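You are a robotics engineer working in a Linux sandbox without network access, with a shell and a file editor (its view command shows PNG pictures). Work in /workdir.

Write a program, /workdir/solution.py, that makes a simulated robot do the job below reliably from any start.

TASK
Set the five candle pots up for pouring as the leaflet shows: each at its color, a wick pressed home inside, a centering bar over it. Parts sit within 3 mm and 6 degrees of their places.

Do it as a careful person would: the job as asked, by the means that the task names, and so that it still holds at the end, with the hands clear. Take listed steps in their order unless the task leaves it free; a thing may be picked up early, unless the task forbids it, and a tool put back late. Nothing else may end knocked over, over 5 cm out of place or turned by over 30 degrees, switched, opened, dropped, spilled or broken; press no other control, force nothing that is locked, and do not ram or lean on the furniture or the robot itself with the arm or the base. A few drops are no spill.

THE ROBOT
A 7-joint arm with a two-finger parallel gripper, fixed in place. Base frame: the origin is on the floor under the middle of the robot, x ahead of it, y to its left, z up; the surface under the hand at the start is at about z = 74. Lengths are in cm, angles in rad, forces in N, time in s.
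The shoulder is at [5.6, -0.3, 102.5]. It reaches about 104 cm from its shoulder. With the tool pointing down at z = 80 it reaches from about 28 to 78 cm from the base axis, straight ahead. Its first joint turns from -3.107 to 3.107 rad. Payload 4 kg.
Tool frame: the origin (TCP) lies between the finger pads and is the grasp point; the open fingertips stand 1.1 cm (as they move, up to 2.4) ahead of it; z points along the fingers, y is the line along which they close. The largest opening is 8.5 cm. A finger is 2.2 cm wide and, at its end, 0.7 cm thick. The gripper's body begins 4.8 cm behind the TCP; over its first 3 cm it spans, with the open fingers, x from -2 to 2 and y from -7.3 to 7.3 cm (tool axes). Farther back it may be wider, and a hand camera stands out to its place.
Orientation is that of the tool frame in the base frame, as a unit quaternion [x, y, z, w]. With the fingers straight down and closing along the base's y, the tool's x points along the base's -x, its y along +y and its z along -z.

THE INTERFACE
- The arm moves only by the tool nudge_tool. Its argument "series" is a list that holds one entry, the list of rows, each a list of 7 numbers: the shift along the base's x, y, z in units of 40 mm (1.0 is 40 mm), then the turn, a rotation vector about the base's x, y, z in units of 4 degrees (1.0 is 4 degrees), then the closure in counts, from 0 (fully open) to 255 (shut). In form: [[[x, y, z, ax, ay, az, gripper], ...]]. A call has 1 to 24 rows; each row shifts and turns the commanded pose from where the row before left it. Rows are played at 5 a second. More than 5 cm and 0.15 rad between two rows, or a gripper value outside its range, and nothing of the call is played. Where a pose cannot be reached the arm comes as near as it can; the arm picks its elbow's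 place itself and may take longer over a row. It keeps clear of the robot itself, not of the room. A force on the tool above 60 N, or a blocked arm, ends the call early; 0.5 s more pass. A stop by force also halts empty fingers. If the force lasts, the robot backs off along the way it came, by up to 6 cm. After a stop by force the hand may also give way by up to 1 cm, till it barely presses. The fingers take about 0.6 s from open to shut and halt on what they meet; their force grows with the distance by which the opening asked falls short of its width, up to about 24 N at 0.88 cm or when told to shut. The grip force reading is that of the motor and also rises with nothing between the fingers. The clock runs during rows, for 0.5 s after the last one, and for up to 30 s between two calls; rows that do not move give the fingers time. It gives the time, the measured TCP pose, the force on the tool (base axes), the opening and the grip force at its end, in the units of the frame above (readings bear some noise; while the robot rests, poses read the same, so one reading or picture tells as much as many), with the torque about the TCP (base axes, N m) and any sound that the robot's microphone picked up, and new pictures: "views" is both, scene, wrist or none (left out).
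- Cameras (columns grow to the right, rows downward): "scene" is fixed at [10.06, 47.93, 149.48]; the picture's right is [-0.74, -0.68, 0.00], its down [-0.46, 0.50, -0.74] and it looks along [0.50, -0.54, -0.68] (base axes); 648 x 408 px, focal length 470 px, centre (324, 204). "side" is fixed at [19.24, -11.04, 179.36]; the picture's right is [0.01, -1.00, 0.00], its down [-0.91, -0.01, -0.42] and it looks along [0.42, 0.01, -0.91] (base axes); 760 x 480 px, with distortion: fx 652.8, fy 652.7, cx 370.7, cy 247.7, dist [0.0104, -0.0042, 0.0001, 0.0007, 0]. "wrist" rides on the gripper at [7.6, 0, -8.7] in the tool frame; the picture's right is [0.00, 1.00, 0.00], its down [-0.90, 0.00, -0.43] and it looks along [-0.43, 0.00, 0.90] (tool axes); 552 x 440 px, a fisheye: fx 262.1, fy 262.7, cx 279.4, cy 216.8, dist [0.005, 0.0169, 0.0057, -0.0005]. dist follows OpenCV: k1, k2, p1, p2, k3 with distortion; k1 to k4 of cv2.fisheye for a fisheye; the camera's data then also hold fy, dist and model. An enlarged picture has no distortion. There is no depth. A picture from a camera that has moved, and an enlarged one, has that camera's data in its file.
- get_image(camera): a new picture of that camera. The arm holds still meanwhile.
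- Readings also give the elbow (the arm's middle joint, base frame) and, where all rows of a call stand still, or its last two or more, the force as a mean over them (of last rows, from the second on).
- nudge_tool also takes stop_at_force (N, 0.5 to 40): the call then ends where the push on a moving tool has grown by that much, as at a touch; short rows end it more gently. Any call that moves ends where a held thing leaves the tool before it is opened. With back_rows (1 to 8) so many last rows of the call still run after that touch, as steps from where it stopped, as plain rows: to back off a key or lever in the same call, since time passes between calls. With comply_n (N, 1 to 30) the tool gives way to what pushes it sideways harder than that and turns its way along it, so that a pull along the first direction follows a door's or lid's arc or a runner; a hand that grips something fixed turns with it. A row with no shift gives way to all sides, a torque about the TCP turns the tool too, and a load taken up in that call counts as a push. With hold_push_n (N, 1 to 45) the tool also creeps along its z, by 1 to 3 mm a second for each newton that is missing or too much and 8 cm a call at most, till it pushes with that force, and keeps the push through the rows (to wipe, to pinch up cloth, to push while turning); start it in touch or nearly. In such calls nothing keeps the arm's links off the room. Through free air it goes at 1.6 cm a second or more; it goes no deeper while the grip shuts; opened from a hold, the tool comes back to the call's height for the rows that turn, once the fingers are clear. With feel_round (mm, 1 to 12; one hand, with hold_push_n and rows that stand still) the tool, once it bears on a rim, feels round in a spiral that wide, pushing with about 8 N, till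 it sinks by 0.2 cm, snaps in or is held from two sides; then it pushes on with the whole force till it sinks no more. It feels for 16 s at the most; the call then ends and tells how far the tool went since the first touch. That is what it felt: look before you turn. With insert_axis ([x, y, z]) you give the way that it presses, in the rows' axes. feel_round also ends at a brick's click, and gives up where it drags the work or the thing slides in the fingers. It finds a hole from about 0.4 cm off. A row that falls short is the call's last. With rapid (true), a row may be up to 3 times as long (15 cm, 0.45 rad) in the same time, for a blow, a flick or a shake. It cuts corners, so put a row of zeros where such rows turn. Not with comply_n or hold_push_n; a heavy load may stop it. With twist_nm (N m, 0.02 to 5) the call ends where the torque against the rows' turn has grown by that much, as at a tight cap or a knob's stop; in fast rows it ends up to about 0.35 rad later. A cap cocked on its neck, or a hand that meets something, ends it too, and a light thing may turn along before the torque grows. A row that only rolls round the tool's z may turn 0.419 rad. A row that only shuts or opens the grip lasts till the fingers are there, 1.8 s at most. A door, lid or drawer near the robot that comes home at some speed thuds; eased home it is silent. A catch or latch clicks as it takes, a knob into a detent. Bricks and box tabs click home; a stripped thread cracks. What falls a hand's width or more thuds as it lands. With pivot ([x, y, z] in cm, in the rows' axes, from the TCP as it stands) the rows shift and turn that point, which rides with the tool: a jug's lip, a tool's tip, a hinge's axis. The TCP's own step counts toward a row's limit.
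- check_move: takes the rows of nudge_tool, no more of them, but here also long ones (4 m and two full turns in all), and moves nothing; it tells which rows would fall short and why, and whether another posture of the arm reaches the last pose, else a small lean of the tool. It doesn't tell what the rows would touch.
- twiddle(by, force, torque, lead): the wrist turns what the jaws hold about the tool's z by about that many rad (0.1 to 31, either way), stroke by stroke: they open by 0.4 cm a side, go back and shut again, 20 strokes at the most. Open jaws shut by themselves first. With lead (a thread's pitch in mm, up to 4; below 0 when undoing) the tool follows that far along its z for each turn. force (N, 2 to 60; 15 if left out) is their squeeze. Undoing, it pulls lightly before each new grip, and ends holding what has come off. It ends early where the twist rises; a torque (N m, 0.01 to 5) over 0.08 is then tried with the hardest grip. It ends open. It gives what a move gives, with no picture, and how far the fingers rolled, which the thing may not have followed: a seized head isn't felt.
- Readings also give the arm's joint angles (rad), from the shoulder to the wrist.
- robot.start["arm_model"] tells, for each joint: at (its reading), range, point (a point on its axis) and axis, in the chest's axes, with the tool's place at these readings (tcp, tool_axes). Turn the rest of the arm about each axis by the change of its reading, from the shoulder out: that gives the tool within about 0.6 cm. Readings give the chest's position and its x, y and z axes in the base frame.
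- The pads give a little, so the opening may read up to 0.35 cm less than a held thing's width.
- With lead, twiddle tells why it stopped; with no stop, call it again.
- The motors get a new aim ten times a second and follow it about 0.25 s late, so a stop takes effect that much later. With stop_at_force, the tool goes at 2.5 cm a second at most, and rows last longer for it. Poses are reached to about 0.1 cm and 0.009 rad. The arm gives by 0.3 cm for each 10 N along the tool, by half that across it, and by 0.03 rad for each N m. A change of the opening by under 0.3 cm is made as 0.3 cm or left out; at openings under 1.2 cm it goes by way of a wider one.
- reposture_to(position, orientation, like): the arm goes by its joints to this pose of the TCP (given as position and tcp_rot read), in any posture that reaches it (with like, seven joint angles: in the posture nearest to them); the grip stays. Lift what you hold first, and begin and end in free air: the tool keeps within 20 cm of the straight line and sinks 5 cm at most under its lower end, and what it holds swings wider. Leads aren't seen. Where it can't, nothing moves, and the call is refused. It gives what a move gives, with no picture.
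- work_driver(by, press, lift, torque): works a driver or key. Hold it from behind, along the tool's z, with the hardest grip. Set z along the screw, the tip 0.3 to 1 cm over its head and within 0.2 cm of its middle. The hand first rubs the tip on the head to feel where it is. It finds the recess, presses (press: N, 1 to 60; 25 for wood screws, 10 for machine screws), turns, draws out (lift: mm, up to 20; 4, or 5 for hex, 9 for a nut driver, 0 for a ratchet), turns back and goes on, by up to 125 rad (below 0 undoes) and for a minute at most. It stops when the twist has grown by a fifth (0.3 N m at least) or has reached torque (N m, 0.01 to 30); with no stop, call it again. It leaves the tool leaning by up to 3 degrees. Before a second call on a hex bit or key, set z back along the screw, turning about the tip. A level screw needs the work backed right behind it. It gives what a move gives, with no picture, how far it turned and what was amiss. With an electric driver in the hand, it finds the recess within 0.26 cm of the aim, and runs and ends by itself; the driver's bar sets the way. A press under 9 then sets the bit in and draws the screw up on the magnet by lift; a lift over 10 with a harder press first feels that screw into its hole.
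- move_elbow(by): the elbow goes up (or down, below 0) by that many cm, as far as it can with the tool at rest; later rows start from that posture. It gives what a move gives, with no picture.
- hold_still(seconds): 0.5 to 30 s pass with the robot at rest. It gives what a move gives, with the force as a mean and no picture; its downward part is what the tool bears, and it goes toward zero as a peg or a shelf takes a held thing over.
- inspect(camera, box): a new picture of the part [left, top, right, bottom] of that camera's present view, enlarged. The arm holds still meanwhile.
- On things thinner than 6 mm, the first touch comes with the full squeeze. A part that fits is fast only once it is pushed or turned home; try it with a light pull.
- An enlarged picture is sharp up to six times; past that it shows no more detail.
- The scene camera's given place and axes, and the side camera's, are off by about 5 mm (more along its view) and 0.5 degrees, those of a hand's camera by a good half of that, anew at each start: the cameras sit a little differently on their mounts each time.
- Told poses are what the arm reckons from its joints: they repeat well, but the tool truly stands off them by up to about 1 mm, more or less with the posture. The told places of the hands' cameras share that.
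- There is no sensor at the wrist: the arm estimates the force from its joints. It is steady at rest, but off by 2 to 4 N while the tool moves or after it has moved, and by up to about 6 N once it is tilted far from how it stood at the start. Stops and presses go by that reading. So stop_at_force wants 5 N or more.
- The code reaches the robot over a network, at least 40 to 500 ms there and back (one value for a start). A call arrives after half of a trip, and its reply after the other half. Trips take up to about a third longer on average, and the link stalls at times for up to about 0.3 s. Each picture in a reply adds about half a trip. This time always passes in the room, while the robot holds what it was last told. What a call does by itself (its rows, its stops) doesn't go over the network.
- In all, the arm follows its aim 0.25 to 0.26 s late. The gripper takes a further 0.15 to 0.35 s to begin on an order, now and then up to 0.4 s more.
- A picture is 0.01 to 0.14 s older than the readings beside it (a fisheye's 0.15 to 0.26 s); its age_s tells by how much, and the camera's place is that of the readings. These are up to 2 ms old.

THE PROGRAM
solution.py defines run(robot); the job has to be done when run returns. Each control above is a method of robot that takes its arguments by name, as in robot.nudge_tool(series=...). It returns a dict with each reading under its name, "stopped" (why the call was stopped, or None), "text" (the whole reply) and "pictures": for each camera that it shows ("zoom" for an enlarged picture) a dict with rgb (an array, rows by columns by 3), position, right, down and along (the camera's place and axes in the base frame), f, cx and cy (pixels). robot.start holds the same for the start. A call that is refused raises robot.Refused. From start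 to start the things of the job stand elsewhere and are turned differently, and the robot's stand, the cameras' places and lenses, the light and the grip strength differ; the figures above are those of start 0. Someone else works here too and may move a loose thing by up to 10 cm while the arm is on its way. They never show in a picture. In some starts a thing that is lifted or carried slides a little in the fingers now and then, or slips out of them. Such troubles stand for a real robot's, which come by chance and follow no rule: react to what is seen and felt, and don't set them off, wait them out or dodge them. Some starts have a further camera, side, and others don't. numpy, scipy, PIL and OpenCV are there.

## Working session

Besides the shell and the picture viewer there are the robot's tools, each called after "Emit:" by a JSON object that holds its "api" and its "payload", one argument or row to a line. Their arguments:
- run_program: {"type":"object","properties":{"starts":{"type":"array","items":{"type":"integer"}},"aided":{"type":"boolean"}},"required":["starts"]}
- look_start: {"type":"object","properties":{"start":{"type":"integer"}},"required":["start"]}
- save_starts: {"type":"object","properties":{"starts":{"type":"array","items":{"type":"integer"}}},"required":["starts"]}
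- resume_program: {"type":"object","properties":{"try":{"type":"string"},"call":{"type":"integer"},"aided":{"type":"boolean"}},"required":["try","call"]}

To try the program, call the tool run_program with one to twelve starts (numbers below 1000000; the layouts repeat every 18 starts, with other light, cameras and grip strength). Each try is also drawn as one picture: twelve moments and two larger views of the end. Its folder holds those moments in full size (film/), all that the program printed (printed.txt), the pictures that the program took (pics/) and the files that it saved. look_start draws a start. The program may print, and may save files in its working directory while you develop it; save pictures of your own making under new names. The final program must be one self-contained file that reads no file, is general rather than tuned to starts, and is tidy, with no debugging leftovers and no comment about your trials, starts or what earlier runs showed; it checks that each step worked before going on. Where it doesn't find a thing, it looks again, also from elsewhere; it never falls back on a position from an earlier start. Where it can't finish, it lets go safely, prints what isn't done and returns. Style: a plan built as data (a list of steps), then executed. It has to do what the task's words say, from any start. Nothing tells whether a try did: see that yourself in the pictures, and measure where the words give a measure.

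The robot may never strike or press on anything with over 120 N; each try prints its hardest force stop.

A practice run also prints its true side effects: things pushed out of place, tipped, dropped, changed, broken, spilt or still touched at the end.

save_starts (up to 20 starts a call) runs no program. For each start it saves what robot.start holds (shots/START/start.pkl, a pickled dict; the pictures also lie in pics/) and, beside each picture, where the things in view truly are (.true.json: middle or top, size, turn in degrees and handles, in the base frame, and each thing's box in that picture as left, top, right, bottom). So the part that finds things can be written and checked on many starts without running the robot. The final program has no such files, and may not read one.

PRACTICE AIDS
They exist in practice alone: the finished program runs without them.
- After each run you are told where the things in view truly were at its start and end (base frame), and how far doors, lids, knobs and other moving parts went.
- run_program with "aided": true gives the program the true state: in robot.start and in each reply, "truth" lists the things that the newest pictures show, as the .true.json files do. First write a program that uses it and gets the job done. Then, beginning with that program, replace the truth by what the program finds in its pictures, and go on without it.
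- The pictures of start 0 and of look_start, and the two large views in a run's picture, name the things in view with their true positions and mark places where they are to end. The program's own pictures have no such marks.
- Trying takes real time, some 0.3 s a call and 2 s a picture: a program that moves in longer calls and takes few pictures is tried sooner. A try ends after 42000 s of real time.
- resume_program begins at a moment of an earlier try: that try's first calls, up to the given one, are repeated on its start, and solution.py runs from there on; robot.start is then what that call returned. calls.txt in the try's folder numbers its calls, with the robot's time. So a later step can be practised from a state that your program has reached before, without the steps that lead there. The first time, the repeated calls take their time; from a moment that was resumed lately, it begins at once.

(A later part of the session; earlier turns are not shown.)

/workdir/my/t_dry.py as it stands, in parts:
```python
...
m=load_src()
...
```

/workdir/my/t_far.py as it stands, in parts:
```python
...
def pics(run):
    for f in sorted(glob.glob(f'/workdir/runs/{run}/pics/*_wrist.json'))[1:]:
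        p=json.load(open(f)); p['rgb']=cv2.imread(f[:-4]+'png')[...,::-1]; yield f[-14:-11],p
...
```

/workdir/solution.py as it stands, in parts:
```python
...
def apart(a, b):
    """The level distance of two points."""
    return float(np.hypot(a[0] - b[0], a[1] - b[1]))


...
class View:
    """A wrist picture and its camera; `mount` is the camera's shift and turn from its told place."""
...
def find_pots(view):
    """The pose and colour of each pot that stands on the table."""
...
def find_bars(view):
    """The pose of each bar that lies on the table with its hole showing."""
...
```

Emit:
{"api": "run_program", "payload": {
  "starts": [42,45,46,47,48,49,50,51,52,53],
  "aided": false
}}

```text
start 42: the program ran to its end; ended at 548 s after 255 calls; force stops 0; side effects: none; picture: runs/024_start42/film.png
truly, at the start (base frame, cm): red candle pot middle [76.8, 26.9, 77.1], turned 80.0 degrees; centering bar middle [45.4, -41.5, 74.7], turned 96.0 degrees; cream candle pot middle [82.0, 18.7, 77.1], turned -5.0 degrees; centering bar middle [48.6, -31.4, 74.7], turned 164.0 degrees; teal candle pot middle [45.5, 8.0, 77.1], turned 112.0 degrees; centering bar middle [73.7, -33.0, 74.7], turned -115.0 degrees; yellow candle pot middle [67.6, 16.9, 77.1], turned -112.0 degrees; centering bar middle [58.9, -41.2, 74.7], turned -26.0 degrees; blue candle pot middle [56.4, 33.6, 77.1], turned -177.0 degrees; centering bar middle [52.6, -54.4, 74.7], turned 80.0 degrees; tabbed wick middle [72.2, 2.8, 79.5], turned -87.0 degrees; tabbed wick middle [72.5, -2.4, 79.5], turned -87.0 degrees; tabbed wick middle [72.8, -7.6, 79.5], turned -87.0 degrees; tabbed wick middle [73.1, -12.8, 79.5], turned -87.0 degrees; tabbed wick middle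 [73.4, -18.0, 79.5], turned -87.0 degrees
truly, at the end (base frame, cm): red candle pot middle [59.6, 8.8, 77.9], turned 58.0 degrees; centering bar middle [59.8, -8.0, 81.4], turned 180.0 degrees; cream candle pot middle [59.6, 0.4, 77.9], turned -18.0 degrees; centering bar middle [59.7, 0.5, 81.4], turned 179.0 degrees; teal candle pot middle [59.7, -8.0, 77.9], turned 102.0 degrees; centering bar middle [59.6, -24.8, 81.4], turned 180.0 degrees; yellow candle pot middle [59.7, -16.4, 77.9], turned -126.0 degrees; centering bar middle [59.7, 8.8, 81.4], turned 0.0 degrees; blue candle pot middle [59.6, -24.8, 77.9], turned 149.0 degrees; centering bar middle [59.8, -16.4, 81.4], turned 179.0 degrees; tabbed wick middle [59.6, 8.8, 80.1], turned -89.0 degrees; tabbed wick middle [59.6, 0.4, 80.1], turned -84.0 degrees; tabbed wick middle [59.7, -8.0, 80.1], turned -76.0 degrees; tabbed wick middle [59.7, -16.4, 80.1], turned -69.0 degrees; tabbed wick middle [59.6, -24.8, 80.1], turned -72.0 degrees; wick stand middle [72.7, -7.3, 74.8], turned -87.0 degrees
All five pots are set up.

start 45: the program ran to its end; ended at 640 s after 277 calls; force stops 0; side effects: none; picture: runs/024_start45/film.png
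truly, at the start (base frame, cm): red candle pot middle [80.9, 41.4, 77.1], turned 65.0 degrees; centering bar middle [44.1, -24.5, 74.7], turned -31.0 degrees; cream candle pot middle [66.6, 35.7, 77.1], turned -82.0 degrees; centering bar middle [64.7, -19.2, 74.7], turned -159.0 degrees; teal candle pot middle [50.4, 37.6, 77.1], turned -43.0 degrees; centering bar middle [72.7, -18.8, 74.7], turned -115.0 degrees; yellow candle pot middle [74.5, 24.5, 77.1], turned -69.0 degrees; centering bar middle [59.1, -31.8, 74.7], turned -90.0 degrees; blue candle pot middle [54.0, 47.4, 77.1], turned -3.0 degrees; centering bar middle [61.1, -46.9, 74.7], turned 79.0 degrees; tabbed wick middle [68.2, 13.4, 79.5], turned -88.0 degrees; tabbed wick middle [68.4, 8.2, 79.5], turned -88.0 degrees; tabbed wick middle [68.5, 3.0, 79.5], turned -88.0 degrees; tabbed wick middle [68.7, -2.2, 79.5], turned -88.0 degrees; tabbed wick middle [68.8, -7.4, 79.5], turned -88.0 degrees
truly, at the end (base frame, cm): red candle pot middle [59.5, 23.8, 77.9], turned 36.0 degrees; centering bar middle [59.7, 15.4, 81.4], turned 0.0 degrees; cream candle pot middle [59.6, 15.3, 77.9], turned -112.0 degrees; centering bar middle [59.7, 7.0, 81.4], turned 180.0 degrees; teal candle pot middle [59.7, 7.0, 77.9], turned -79.0 degrees; centering bar middle [59.7, -9.9, 81.4], turned 180.0 degrees; yellow candle pot middle [59.6, -1.4, 77.9], turned -88.0 degrees; centering bar middle [59.6, -1.4, 81.4], turned 0.0 degrees; blue candle pot middle [59.6, -9.9, 77.9], turned -45.0 degrees; centering bar middle [59.6, 23.7, 81.4], turned -180.0 degrees; tabbed wick middle [59.5, 23.8, 80.1], turned -112.0 degrees; tabbed wick middle [59.6, 15.3, 80.1], turned -99.0 degrees; tabbed wick middle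 [59.7, 7.0, 80.1], turned -91.0 degrees; tabbed wick middle [59.6, -1.4, 80.1], turned -86.0 degrees; tabbed wick middle [59.6, -9.9, 80.1], turned -66.0 degrees; wick stand middle [68.5, 3.0, 74.8], turned -88.0 degrees
Trouble: the fingers did not close on the bar
All five pots are set up.

start 46: the program ran to its end; ended at 509 s after 257 calls; force stops 0; side effects: none; picture: runs/024_start46/film.png
truly, at the start (base frame, cm): red candle pot middle [75.6, 26.2, 77.1], turned 7.0 degrees; centering bar middle [46.4, -35.3, 74.7], turned 75.0 degrees; cream candle pot middle [73.1, 18.0, 77.1], turned 103.0 degrees; centering bar middle [60.8, -39.0, 74.7], turned -155.0 degrees; teal candle pot middle [56.8, 16.2, 77.1], turned 147.0 degrees; centering bar middle [72.3, -40.6, 74.7], turned 1.0 degrees; yellow candle pot middle [71.7, 4.7, 77.1], turned -79.0 degrees; centering bar middle [49.9, -48.0, 74.7], turned -112.0 degrees; blue candle pot middle [62.0, 28.1, 77.1], turned 81.0 degrees; centering bar middle [57.9, -54.3, 74.7], turned 141.0 degrees; tabbed wick middle [72.6, -4.4, 79.5], turned -102.0 degrees; tabbed wick middle [71.5, -9.5, 79.5], turned -102.0 degrees; tabbed wick middle [70.4, -14.5, 79.5], turned -102.0 degrees; tabbed wick middle [69.4, -19.6, 79.5], turned -102.0 degrees; tabbed wick middle [68.3, -24.7, 79.5], turned -102.0 degrees; wick stand middle [70.4, -14.5, 74.8], turned -102.0 degrees
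truly, at the end (base frame, cm): red candle pot middle [59.7, 3.7, 77.9], turned -12.0 degrees; centering bar middle [59.7, 3.7, 81.4], turned -180.0 degrees; cream candle pot middle [59.7, -4.6, 77.9], turned 84.0 degrees; centering bar middle [59.8, -21.5, 81.4], turned 180.0 degrees; teal candle pot middle [59.7, -13.0, 77.9], turned 129.0 degrees; centering bar middle [59.6, -29.9, 81.4], turned 0.0 degrees; yellow candle pot middle [59.6, -21.5, 77.9], turned -81.0 degrees; centering bar middle [59.8, -4.6, 81.4], turned 0.0 degrees; blue candle pot middle [59.6, -29.8, 77.9], turned 55.0 degrees; centering bar middle [59.8, -13.1, 81.4], turned 180.0 degrees; tabbed wick middle [59.7, 3.7, 80.1], turned -114.0 degrees; tabbed wick middle [59.7, -4.6, 80.1], turned -95.0 degrees; tabbed wick middle [59.7, -13.0, 80.1], turned -89.0 degrees; tabbed wick middle [59.6, -21.5, 80.1], turned -83.0 degrees; tabbed wick middle [59.6, -29.8, 80.1], turned -73.0 degrees; wick stand middle [70.4, -14.5, 74.8], turned -102.0 degrees
All five pots are set up.

start 47: the program ran to its end; ended at 504 s after 247 calls; force stops 0; side effects: none; picture: runs/024_start47/film.png
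truly, at the start (base frame, cm): red candle pot middle [69.0, 38.8, 77.1], turned 107.0 degrees; centering bar middle [43.8, -23.1, 74.7], turned 113.0 degrees; cream candle pot middle [72.0, 22.1, 77.1], turned -34.0 degrees; centering bar middle [69.4, -29.4, 74.7], turned 0.0 degrees; teal candle pot middle [49.9, 18.7, 77.1], turned -127.0 degrees; centering bar middle [67.5, -46.6, 74.7], turned -66.0 degrees; yellow candle pot middle [76.9, 10.0, 77.1], turned -12.0 degrees; centering bar middle [41.2, -38.9, 74.7], turned 101.0 degrees; blue candle pot middle [55.9, 38.2, 77.1], turned -1.0 degrees; centering bar middle [48.4, -45.2, 74.7], turned 52.0 degrees; tabbed wick middle [75.0, -0.9, 79.5], turned -92.0 degrees; tabbed wick middle [74.8, -6.1, 79.5], turned -92.0 degrees; tabbed wick middle [74.6, -11.3, 79.5], turned -92.0 degrees; tabbed wick middle [74.4, -16.5, 79.5], turned -92.0 degrees; tabbed wick middle [74.2, -21.7, 79.5], turned -92.0 degrees; wick stand middle [74.6, -11.3, 74.8], turned -92.0 degrees
truly, at the end (base frame, cm): red candle pot middle [59.7, 8.8, 77.9], turned 77.0 degrees; centering bar middle [59.7, -8.0, 81.4], turned 180.0 degrees; cream candle pot middle [59.6, 0.4, 77.9], turned -53.0 degrees; centering bar middle [59.8, 8.8, 81.4], turned 0.0 degrees; teal candle pot middle [59.7, -8.0, 77.9], turned -150.0 degrees; centering bar middle [59.7, -24.8, 81.4], turned 0.0 degrees; yellow candle pot middle [59.6, -16.4, 77.9], turned -20.0 degrees; centering bar middle [59.7, 0.3, 81.4], turned -180.0 degrees; blue candle pot middle [59.7, -24.8, 77.9], turned -38.0 degrees; centering bar middle [59.7, -16.3, 81.4], turned 180.0 degrees; tabbed wick middle [59.7, 8.8, 80.1], turned -92.0 degrees; tabbed wick middle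 [59.6, 0.4, 80.1], turned -87.0 degrees; tabbed wick middle [59.7, -8.0, 80.1], turned -79.0 degrees; tabbed wick middle [59.6, -16.4, 80.1], turned -72.0 degrees; tabbed wick middle [59.7, -24.8, 80.1], turned -69.0 degrees; wick stand middle [74.6, -11.1, 74.8], turned -92.0 degrees
All five pots are set up.

start 48: the program ran to its end; ended at 565 s after 252 calls; force stops 0; side effects: none; picture: runs/024_start48/film.png
truly, at the start (base frame, cm): red candle pot middle [57.7, 34.2, 77.1], turned 118.0 degrees; centering bar middle [43.5, -29.4, 74.7], turned 88.0 degrees; cream candle pot middle [69.7, 16.9, 77.1], turned -2.0 degrees; centering bar middle [66.5, -39.6, 74.7], turned 126.0 degrees; teal candle pot middle [36.8, 14.0, 77.1], turned -9.0 degrees; centering bar middle [74.6, -41.1, 74.7], turned 89.0 degrees; yellow candle pot middle [70.4, 7.7, 77.1], turned -91.0 degrees; centering bar middle [53.7, -50.8, 74.7], turned 143.0 degrees; blue candle pot middle [47.7, 24.9, 77.1], turned 104.0 degrees; centering bar middle [64.5, -52.2, 74.7], turned -88.0 degrees; tabbed wick middle [72.3, -2.9, 79.5], turned -94.0 degrees; tabbed wick middle [72.0, -8.1, 79.5], turned -94.0 degrees; tabbed wick middle [71.7, -13.2, 79.5], turned -94.0 degrees; tabbed wick middle [71.4, -18.4, 79.5], turned -94.0 degrees; tabbed wick middle [71.0, -23.6, 79.5], turned -94.0 degrees; wick stand middle [71.7, -13.2, 74.8], turned -94.0 degrees
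truly, at the end (base frame, cm): red candle pot middle [59.7, 3.8, 77.9], turned 84.0 degrees; centering bar middle [59.6, -13.1, 81.4], turned -180.0 degrees; cream candle pot middle [59.6, -4.6, 77.9], turned -17.0 degrees; centering bar middle [59.7, -4.6, 81.4], turned 180.0 degrees; teal candle pot middle [59.5, -13.0, 77.9], turned -34.0 degrees; centering bar middle [59.7, -29.8, 81.4], turned -180.0 degrees; yellow candle pot middle [59.6, -21.4, 77.9], turned -99.0 degrees; centering bar middle [59.7, 3.8, 81.4], turned 180.0 degrees; blue candle pot middle [59.7, -29.9, 77.9], turned 73.0 degrees; centering bar middle [59.6, -21.4, 81.4], turned 0.0 degrees; tabbed wick middle [59.7, 3.8, 80.1], turned -92.0 degrees; tabbed wick middle [59.6, -4.6, 80.1], turned -86.0 degrees; tabbed wick middle [59.5, -13.0, 80.1], turned -80.0 degrees; tabbed wick middle [59.6, -21.4, 80.1], turned -67.0 degrees; tabbed wick middle [59.7, -29.9, 80.1], turned -72.0 degrees; wick stand middle [71.6, -13.2, 74.8], turned -94.0 degrees
All five pots are set up.

start 49: the program ran to its end; ended at 551 s after 259 calls; force stops 0; side effects: none; picture: runs/024_start49/film.png
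truly, at the start (base frame, cm): red candle pot middle [73.7, 37.9, 77.1], turned 20.0 degrees; centering bar middle [47.9, -29.7, 74.7], turned -12.0 degrees; cream candle pot middle [70.4, 28.6, 77.1], turned -93.0 degrees; centering bar middle [70.1, -29.2, 74.7], turned 20.0 degrees; teal candle pot middle [61.0, 34.7, 77.1], turned -113.0 degrees; centering bar middle [79.0, -19.7, 74.7], turned 133.0 degrees; yellow candle pot middle [72.0, 21.0, 77.1], turned -90.0 degrees; centering bar middle [57.1, -30.4, 74.7], turned 107.0 degrees; blue candle pot middle [52.0, 30.6, 77.1], turned -156.0 degrees; centering bar middle [65.4, -46.3, 74.7], turned 33.0 degrees; tabbed wick middle [73.7, 13.8, 79.5], turned -83.0 degrees; tabbed wick middle [74.3, 8.6, 79.5], turned -83.0 degrees; tabbed wick middle [74.9, 3.5, 79.5], turned -83.0 degrees; tabbed wick middle [75.6, -1.7, 79.5], turned -83.0 degrees; tabbed wick middle [76.2, -6.8, 79.5], turned -83.0 degrees; wick stand middle [74.9, 3.5, 74.8], turned -83.0 degrees
truly, at the end (base frame, cm): red candle pot middle [59.7, 18.9, 77.9], turned -10.0 degrees; centering bar middle [59.8, 18.9, 81.4], turned 0.0 degrees; cream candle pot middle [59.6, 10.4, 77.9], turned -114.0 degrees; centering bar middle [59.8, 2.1, 81.4], turned 0.0 degrees; teal candle pot middle [59.7, 2.1, 77.9], turned -146.0 degrees; centering bar middle [59.7, -6.4, 81.4], turned 180.0 degrees; yellow candle pot middle [59.5, -6.4, 77.9], turned -134.0 degrees; centering bar middle [59.7, 10.4, 81.4], turned 180.0 degrees; blue candle pot middle [59.7, -14.9, 77.9], turned 173.0 degrees; centering bar middle [59.8, -14.8, 81.4], turned 0.0 degrees; tabbed wick middle [59.7, 18.9, 80.1], turned -96.0 degrees; tabbed wick middle [59.6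, 10.4, 80.1], turned -90.0 degrees; tabbed wick middle [59.7, 2.1, 80.1], turned -85.0 degrees; tabbed wick middle [59.5, -6.4, 80.1], turned -76.0 degrees; tabbed wick middle [59.7, -14.9, 80.1], turned -65.0 degrees; wick stand middle [74.9, 3.5, 74.8], turned -83.0 degrees
All five pots are set up.

start 50: the program ran to its end; ended at 551 s after 259 calls; force stops 0; side effects: none; picture: runs/024_start50/film.png
truly, at the start (base frame, cm): red candle pot middle [64.0, 37.2, 77.1], turned -173.0 degrees; centering bar middle [47.4, -9.8, 74.7], turned -31.0 degrees; cream candle pot middle [73.1, 35.4, 77.1], turned 116.0 degrees; centering bar middle [62.7, -27.3, 74.7], turned -81.0 degrees; teal candle pot middle [49.4, 39.9, 77.1], turned -171.0 degrees; centering bar middle [78.3, -13.0, 74.7], turned 118.0 degrees; yellow candle pot middle [71.0, 25.8, 77.1], turned -102.0 degrees; centering bar middle [50.8, -25.6, 74.7], turned -159.0 degrees; blue candle pot middle [57.1, 50.8, 77.1], turned 38.0 degrees; centering bar middle [74.2, -29.3, 74.7], turned 65.0 degrees; tabbed wick middle [71.3, 16.3, 79.5], turned -85.0 degrees; tabbed wick middle [71.8, 11.1, 79.5], turned -85.0 degrees; tabbed wick middle [72.2, 5.9, 79.5], turned -85.0 degrees; tabbed wick middle [72.7, 0.7, 79.5], turned -85.0 degrees; tabbed wick middle [73.1, -4.4, 79.5], turned -85.0 degrees; wick stand middle [72.2, 5.9, 74.8], turned -85.0 degrees
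truly, at the end (base frame, cm): red candle pot middle [59.6, 23.8, 77.9], turned 154.0 degrees; centering bar middle [59.7, 23.8, 81.4], turned 0.0 degrees; cream candle pot middle [59.6, 15.4, 77.9], turned 88.0 degrees; centering bar middle [59.7, 15.3, 81.4], turned 0.0 degrees; teal candle pot middle [59.7, 7.0, 77.9], turned 146.0 degrees; centering bar middle [59.7, -1.4, 81.4], turned 180.0 degrees; yellow candle pot middle [59.6, -1.5, 77.9], turned -124.0 degrees; centering bar middle [59.8, 7.0, 81.4], turned -180.0 degrees; blue candle pot middle [59.7, -9.8, 77.9], turned -7.0 degrees; centering bar middle [59.7, -9.8, 81.4], turned 0.0 degrees; tabbed wick middle [59.6, 23.8, 80.1], turned -102.0 degrees; tabbed wick middle [59.6, 15.4, 80.1], turned -96.0 degrees; tabbed wick middle [59.7, 7.0, 80.1], turned -90.0 degrees; tabbed wick middle [59.6, -1.5, 80.1], turned -85.0 degrees; tabbed wick middle [59.7, -9.8, 80.1], turned -79.0 degrees; wick stand middle [72.2, 6.0, 74.8], turned -85.0 degrees
All five pots are set up.

start 51: the program ran to its end; ended at 548 s after 248 calls; force stops 0; side effects: none; picture: runs/024_start51/film.png
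truly, at the start (base frame, cm): red candle pot middle [86.4, 33.3, 77.1], turned -63.0 degrees; centering bar middle [45.4, -21.7, 74.7], turned 174.0 degrees; cream candle pot middle [66.4, 20.0, 77.1], turned -157.0 degrees; centering bar middle [65.2, -36.5, 74.7], turned 6.0 degrees; teal candle pot middle [56.7, 20.0, 77.1], turned -112.0 degrees; centering bar middle [80.6, -34.7, 74.7], turned 138.0 degrees; yellow candle pot middle [71.2, 6.3, 77.1], turned -85.0 degrees; centering bar middle [43.2, -37.2, 74.7], turned 172.0 degrees; blue candle pot middle [46.6, 37.2, 77.1], turned 108.0 degrees; centering bar middle [70.8, -51.6, 74.7], turned -37.0 degrees; tabbed wick middle [71.9, -1.8, 79.5], turned -87.0 degrees; tabbed wick middle [72.2, -7.0, 79.5], turned -87.0 degrees; tabbed wick middle [72.5, -12.2, 79.5], turned -87.0 degrees; tabbed wick middle [72.8, -17.3, 79.5], turned -87.0 degrees; tabbed wick middle [73.1, -22.5, 79.5], turned -87.0 degrees; wick stand middle [72.5, -12.2, 74.8], turned -87.0 degrees
truly, at the end (base frame, cm): red candle pot middle [59.6, 8.9, 77.9], turned -85.0 degrees; centering bar middle [59.7, 8.9, 81.4], turned 180.0 degrees; cream candle pot middle [59.7, 0.4, 77.9], turned -175.0 degrees; centering bar middle [59.6, -8.0, 81.4], turned 0.0 degrees; teal candle pot middle [59.6, -8.0, 77.9], turned -131.0 degrees; centering bar middle [59.8, -24.8, 81.4], turned -180.0 degrees; yellow candle pot middle [59.7, -16.4, 77.9], turned -61.0 degrees; centering bar middle [59.7, 0.4, 81.4], turned 180.0 degrees; blue candle pot middle [59.6, -24.9, 77.9], turned 65.0 degrees; centering bar middle [59.8, -16.5, 81.4], turned 0.0 degrees; tabbed wick middle [59.6, 8.9, 80.1], turned -84.0 degrees; tabbed wick middle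 [59.7, 0.4, 80.1], turned -78.0 degrees; tabbed wick middle [59.6, -8.0, 80.1], turned -71.0 degrees; tabbed wick middle [59.7, -16.4, 80.1], turned -67.0 degrees; tabbed wick middle [59.6, -24.9, 80.1], turned -69.0 degrees; wick stand middle [72.5, -12.0, 74.8], turned -87.0 degrees
All five pots are set up.

start 52: the program ran to its end; ended at 558 s after 285 calls; force stops 0; side effects: none; picture: runs/024_start52/film.png
truly, at the start (base frame, cm): red candle pot middle [81.0, 27.3, 77.1], turned 153.0 degrees; centering bar middle [57.4, -38.7, 74.7], turned 80.0 degrees; cream candle pot middle [67.1, 23.5, 77.1], turned 159.0 degrees; centering bar middle [66.1, -33.0, 74.7], turned -93.0 degrees; teal candle pot middle [47.4, 17.3, 77.1], turned 39.0 degrees; centering bar middle [72.4, -39.0, 74.7], turned 68.0 degrees; yellow candle pot middle [73.5, 7.1, 77.1], turned 112.0 degrees; centering bar middle [43.5, -47.4, 74.7], turned -103.0 degrees; blue candle pot middle [53.4, 34.5, 77.1], turned -47.0 degrees; centering bar middle [69.1, -55.6, 74.7], turned 5.0 degrees; tabbed wick middle [71.5, -0.8, 79.5], turned -88.0 degrees; tabbed wick middle [71.6, -6.0, 79.5], turned -88.0 degrees; tabbed wick middle [71.8, -11.2, 79.5], turned -88.0 degrees; tabbed wick middle [72.0, -16.4, 79.5], turned -88.0 degrees; tabbed wick middle [72.1, -21.6, 79.5], turned -88.0 degrees; wick stand middle [71.8, -11.2, 74.8], turned -88.0 degrees
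truly, at the end (base frame, cm): red candle pot middle [59.6, 8.8, 77.9], turned 134.0 degrees; centering bar middle [59.8, 0.3, 81.4], turned 180.0 degrees; cream candle pot middle [59.7, 0.4, 77.9], turned 139.0 degrees; centering bar middle [59.6, -8.0, 81.4], turned 0.0 degrees; teal candle pot middle [59.6, -8.0, 77.9], turned 16.0 degrees; centering bar middle [59.6, -24.7, 81.4], turned 0.0 degrees; yellow candle pot middle [59.6, -16.5, 77.9], turned 92.0 degrees; centering bar middle [59.6, 8.7, 81.4], turned 0.0 degrees; blue candle pot middle [59.5, -24.8, 77.9], turned -89.0 degrees; centering bar middle [59.6, -16.4, 81.4], turned 0.0 degrees; tabbed wick middle [59.6, 8.8, 80.1], turned -87.0 degrees; tabbed wick middle [59.7, 0.4, 80.1], turned -77.0 degrees; tabbed wick middle [59.6, -8.0, 80.1], turned -72.0 degrees; tabbed wick middle [59.6, -16.5, 80.1], turned -69.0 degrees; tabbed wick middle [59.5, -24.8, 80.1], turned -70.0 degrees; wick stand middle [71.8, -11.1, 74.8], turned -88.0 degrees
Trouble: the fingers did not close on the pot
All five pots are set up.

start 53: the program ran to its end; ended at 490 s after 250 calls; force stops 0; side effects: none; picture: runs/024_start53/film.png
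truly, at the start (base frame, cm): red candle pot middle [82.6, 43.6, 77.1], turned 84.0 degrees; centering bar middle [52.4, -33.3, 74.7], turned -159.0 degrees; cream candle pot middle [71.6, 26.3, 77.1], turned 46.0 degrees; centering bar middle [44.9, -27.9, 74.7], turned 5.0 degrees; teal candle pot middle [48.3, 26.5, 77.1], turned -67.0 degrees; centering bar middle [69.8, -31.4, 74.7], turned 55.0 degrees; yellow candle pot middle [71.1, 15.9, 77.1], turned 140.0 degrees; centering bar middle [50.5, -45.0, 74.7], turned -64.0 degrees; blue candle pot middle [50.5, 41.6, 77.1], turned -41.0 degrees; centering bar middle [74.5, -49.1, 74.7], turned 172.0 degrees; tabbed wick middle [70.1, 6.8, 79.5], turned -74.0 degrees; tabbed wick middle [71.5, 1.8, 79.5], turned -74.0 degrees; tabbed wick middle [72.9, -3.2, 79.5], turned -74.0 degrees; tabbed wick middle [74.4, -8.2, 79.5], turned -74.0 degrees; tabbed wick middle [75.8, -13.2, 79.5], turned -74.0 degrees
truly, at the end (base frame, cm): red candle pot middle [59.7, 13.8, 77.9], turned 55.0 degrees; centering bar middle [59.8, -2.9, 81.4], turned 180.0 degrees; cream candle pot middle [59.7, 5.4, 77.9], turned 24.0 degrees; centering bar middle [59.8, 5.3, 81.4], turned 0.0 degrees; teal candle pot middle [59.7, -3.0, 77.9], turned -99.0 degrees; centering bar middle [59.8, -11.3, 81.4], turned 0.0 degrees; yellow candle pot middle [59.7, -11.4, 77.9], turned 125.0 degrees; centering bar middle [59.7, 13.9, 81.4], turned 0.0 degrees; blue candle pot middle [59.7, -19.9, 77.9], turned -83.0 degrees; centering bar middle [59.7, -19.8, 81.4], turned -180.0 degrees; tabbed wick middle [59.7, 13.8, 80.1], turned -78.0 degrees; tabbed wick middle [59.7, 5.4, 80.1], turned -69.0 degrees; tabbed wick middle [59.7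, -3.0, 80.1], turned -71.0 degrees; tabbed wick middle [59.7, -11.4, 80.1], turned -67.0 degrees; tabbed wick middle [59.7, -19.9, 80.1], turned -63.0 degrees; wick stand middle [72.9, -3.3, 74.8], turned -74.0 degrees
All five pots are set up.
```

```bash
cd /workdir && cp solution.py my/solution_run024.py && cd my && cat > t_tmp.py <<'E'
from t_far import *
for n,p in list(pics('024_start52'))[6:18]:
    v=m.View(p,np.zeros(6)); print(n,v.camera.origin.round(0),[(c,*q.origin[:2].round(1).tolist()) for q,c in m.find_pots(v) if m.apart(q.origin,v.camera.origin)<17 and abs(q.origin[0]-59.6)>1])
print()
for n,p in list(pics('024_start45'))[16:]:
    v=m.View(p,np.zeros(6)); print(n,v.camera.origin.round(0),[(*q.origin[:2].round(1).tolist(),int(np.degrees(q.yaw))) for q in m.find_bars(v) if m.apart(q.origin,v.camera.origin)<17])
ims=[]
for s in (45,46,47,48,49,50,51,52,53):
    im=cv2.imread(f'/workdir/runs/024_start{s}/film.png')[600:,640:]; f=sorted(glob.glob(f'/workdir/runs/024_start{s}/film/*'))[-1]
    im=cv2.resize(cv2.imread(f),(432,272),interpolation=cv2.INTER_AREA); cv2.putText(im,str(s),(5,22),0,0.7,(0,0,255),2); ims.append(im)
cv2.imwrite('a.png',np.vstack([np.hstack(ims[i:i+3]) for i in (0,3,6)]))
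E
python t_tmp.py
```

```text
036 [55. 20. 96.] [('blue', 53.8, 34.2), ('teal', 47.6, 17.0)]
053 [60. 39. 96.] [('blue', 53.5, 34.3)]
063 [ 67.  29. 102.] [('cream', 67.4, 23.4)]
065 [ 64.  42. 100.] []
068 [ 52.  50. 102.] []
070 [ 44.  28. 105.] [('blue', 44.3, 33.9)]
080 [74. 26. 96.] [('cream', 67.4, 23.3)]
096 [80. 10. 96.] [('yellow', 73.8, 7.0)]
112 [85. 29. 98.] [('red', 81.3, 27.2)]
128 [50. 39. 96.] [('blue', 44.1, 33.6)]
145 [ 80. -24.  98.] []
161 [ 80. -18.  98.] []

209 [ 51. -28.  94.] [(44.4, -24.8, 149), (64.1, -19.5, 21)]
218 [ 44. -40. 102.] [(52.2, -29.6, 147), (58.5, -32.1, 90)]
220 [ 57. -33.  99.] [(64.3, -19.4, 21), (52.5, -29.4, 146)]
222 [ 58. -18. 102.] [(52.6, -29.1, 147), (64.6, -19.2, 21), (59.1, -31.7, 90)]
231 [ 59. -33.  94.] [(59.0, -32.1, 90), (52.6, -29.5, 146), (64.4, -19.7, 21)]
247 [ 72. -17.  94.] [(72.7, -18.7, 65), (64.8, -19.3, 21)]
263 [ 59. -40.  94.] [(58.9, -32.2, 90)]
278 [ 76. -12.  94.] [(72.8, -18.6, 65)]
293 [ 60. -54.  94.] [(60.8, -47.3, 79)]
```

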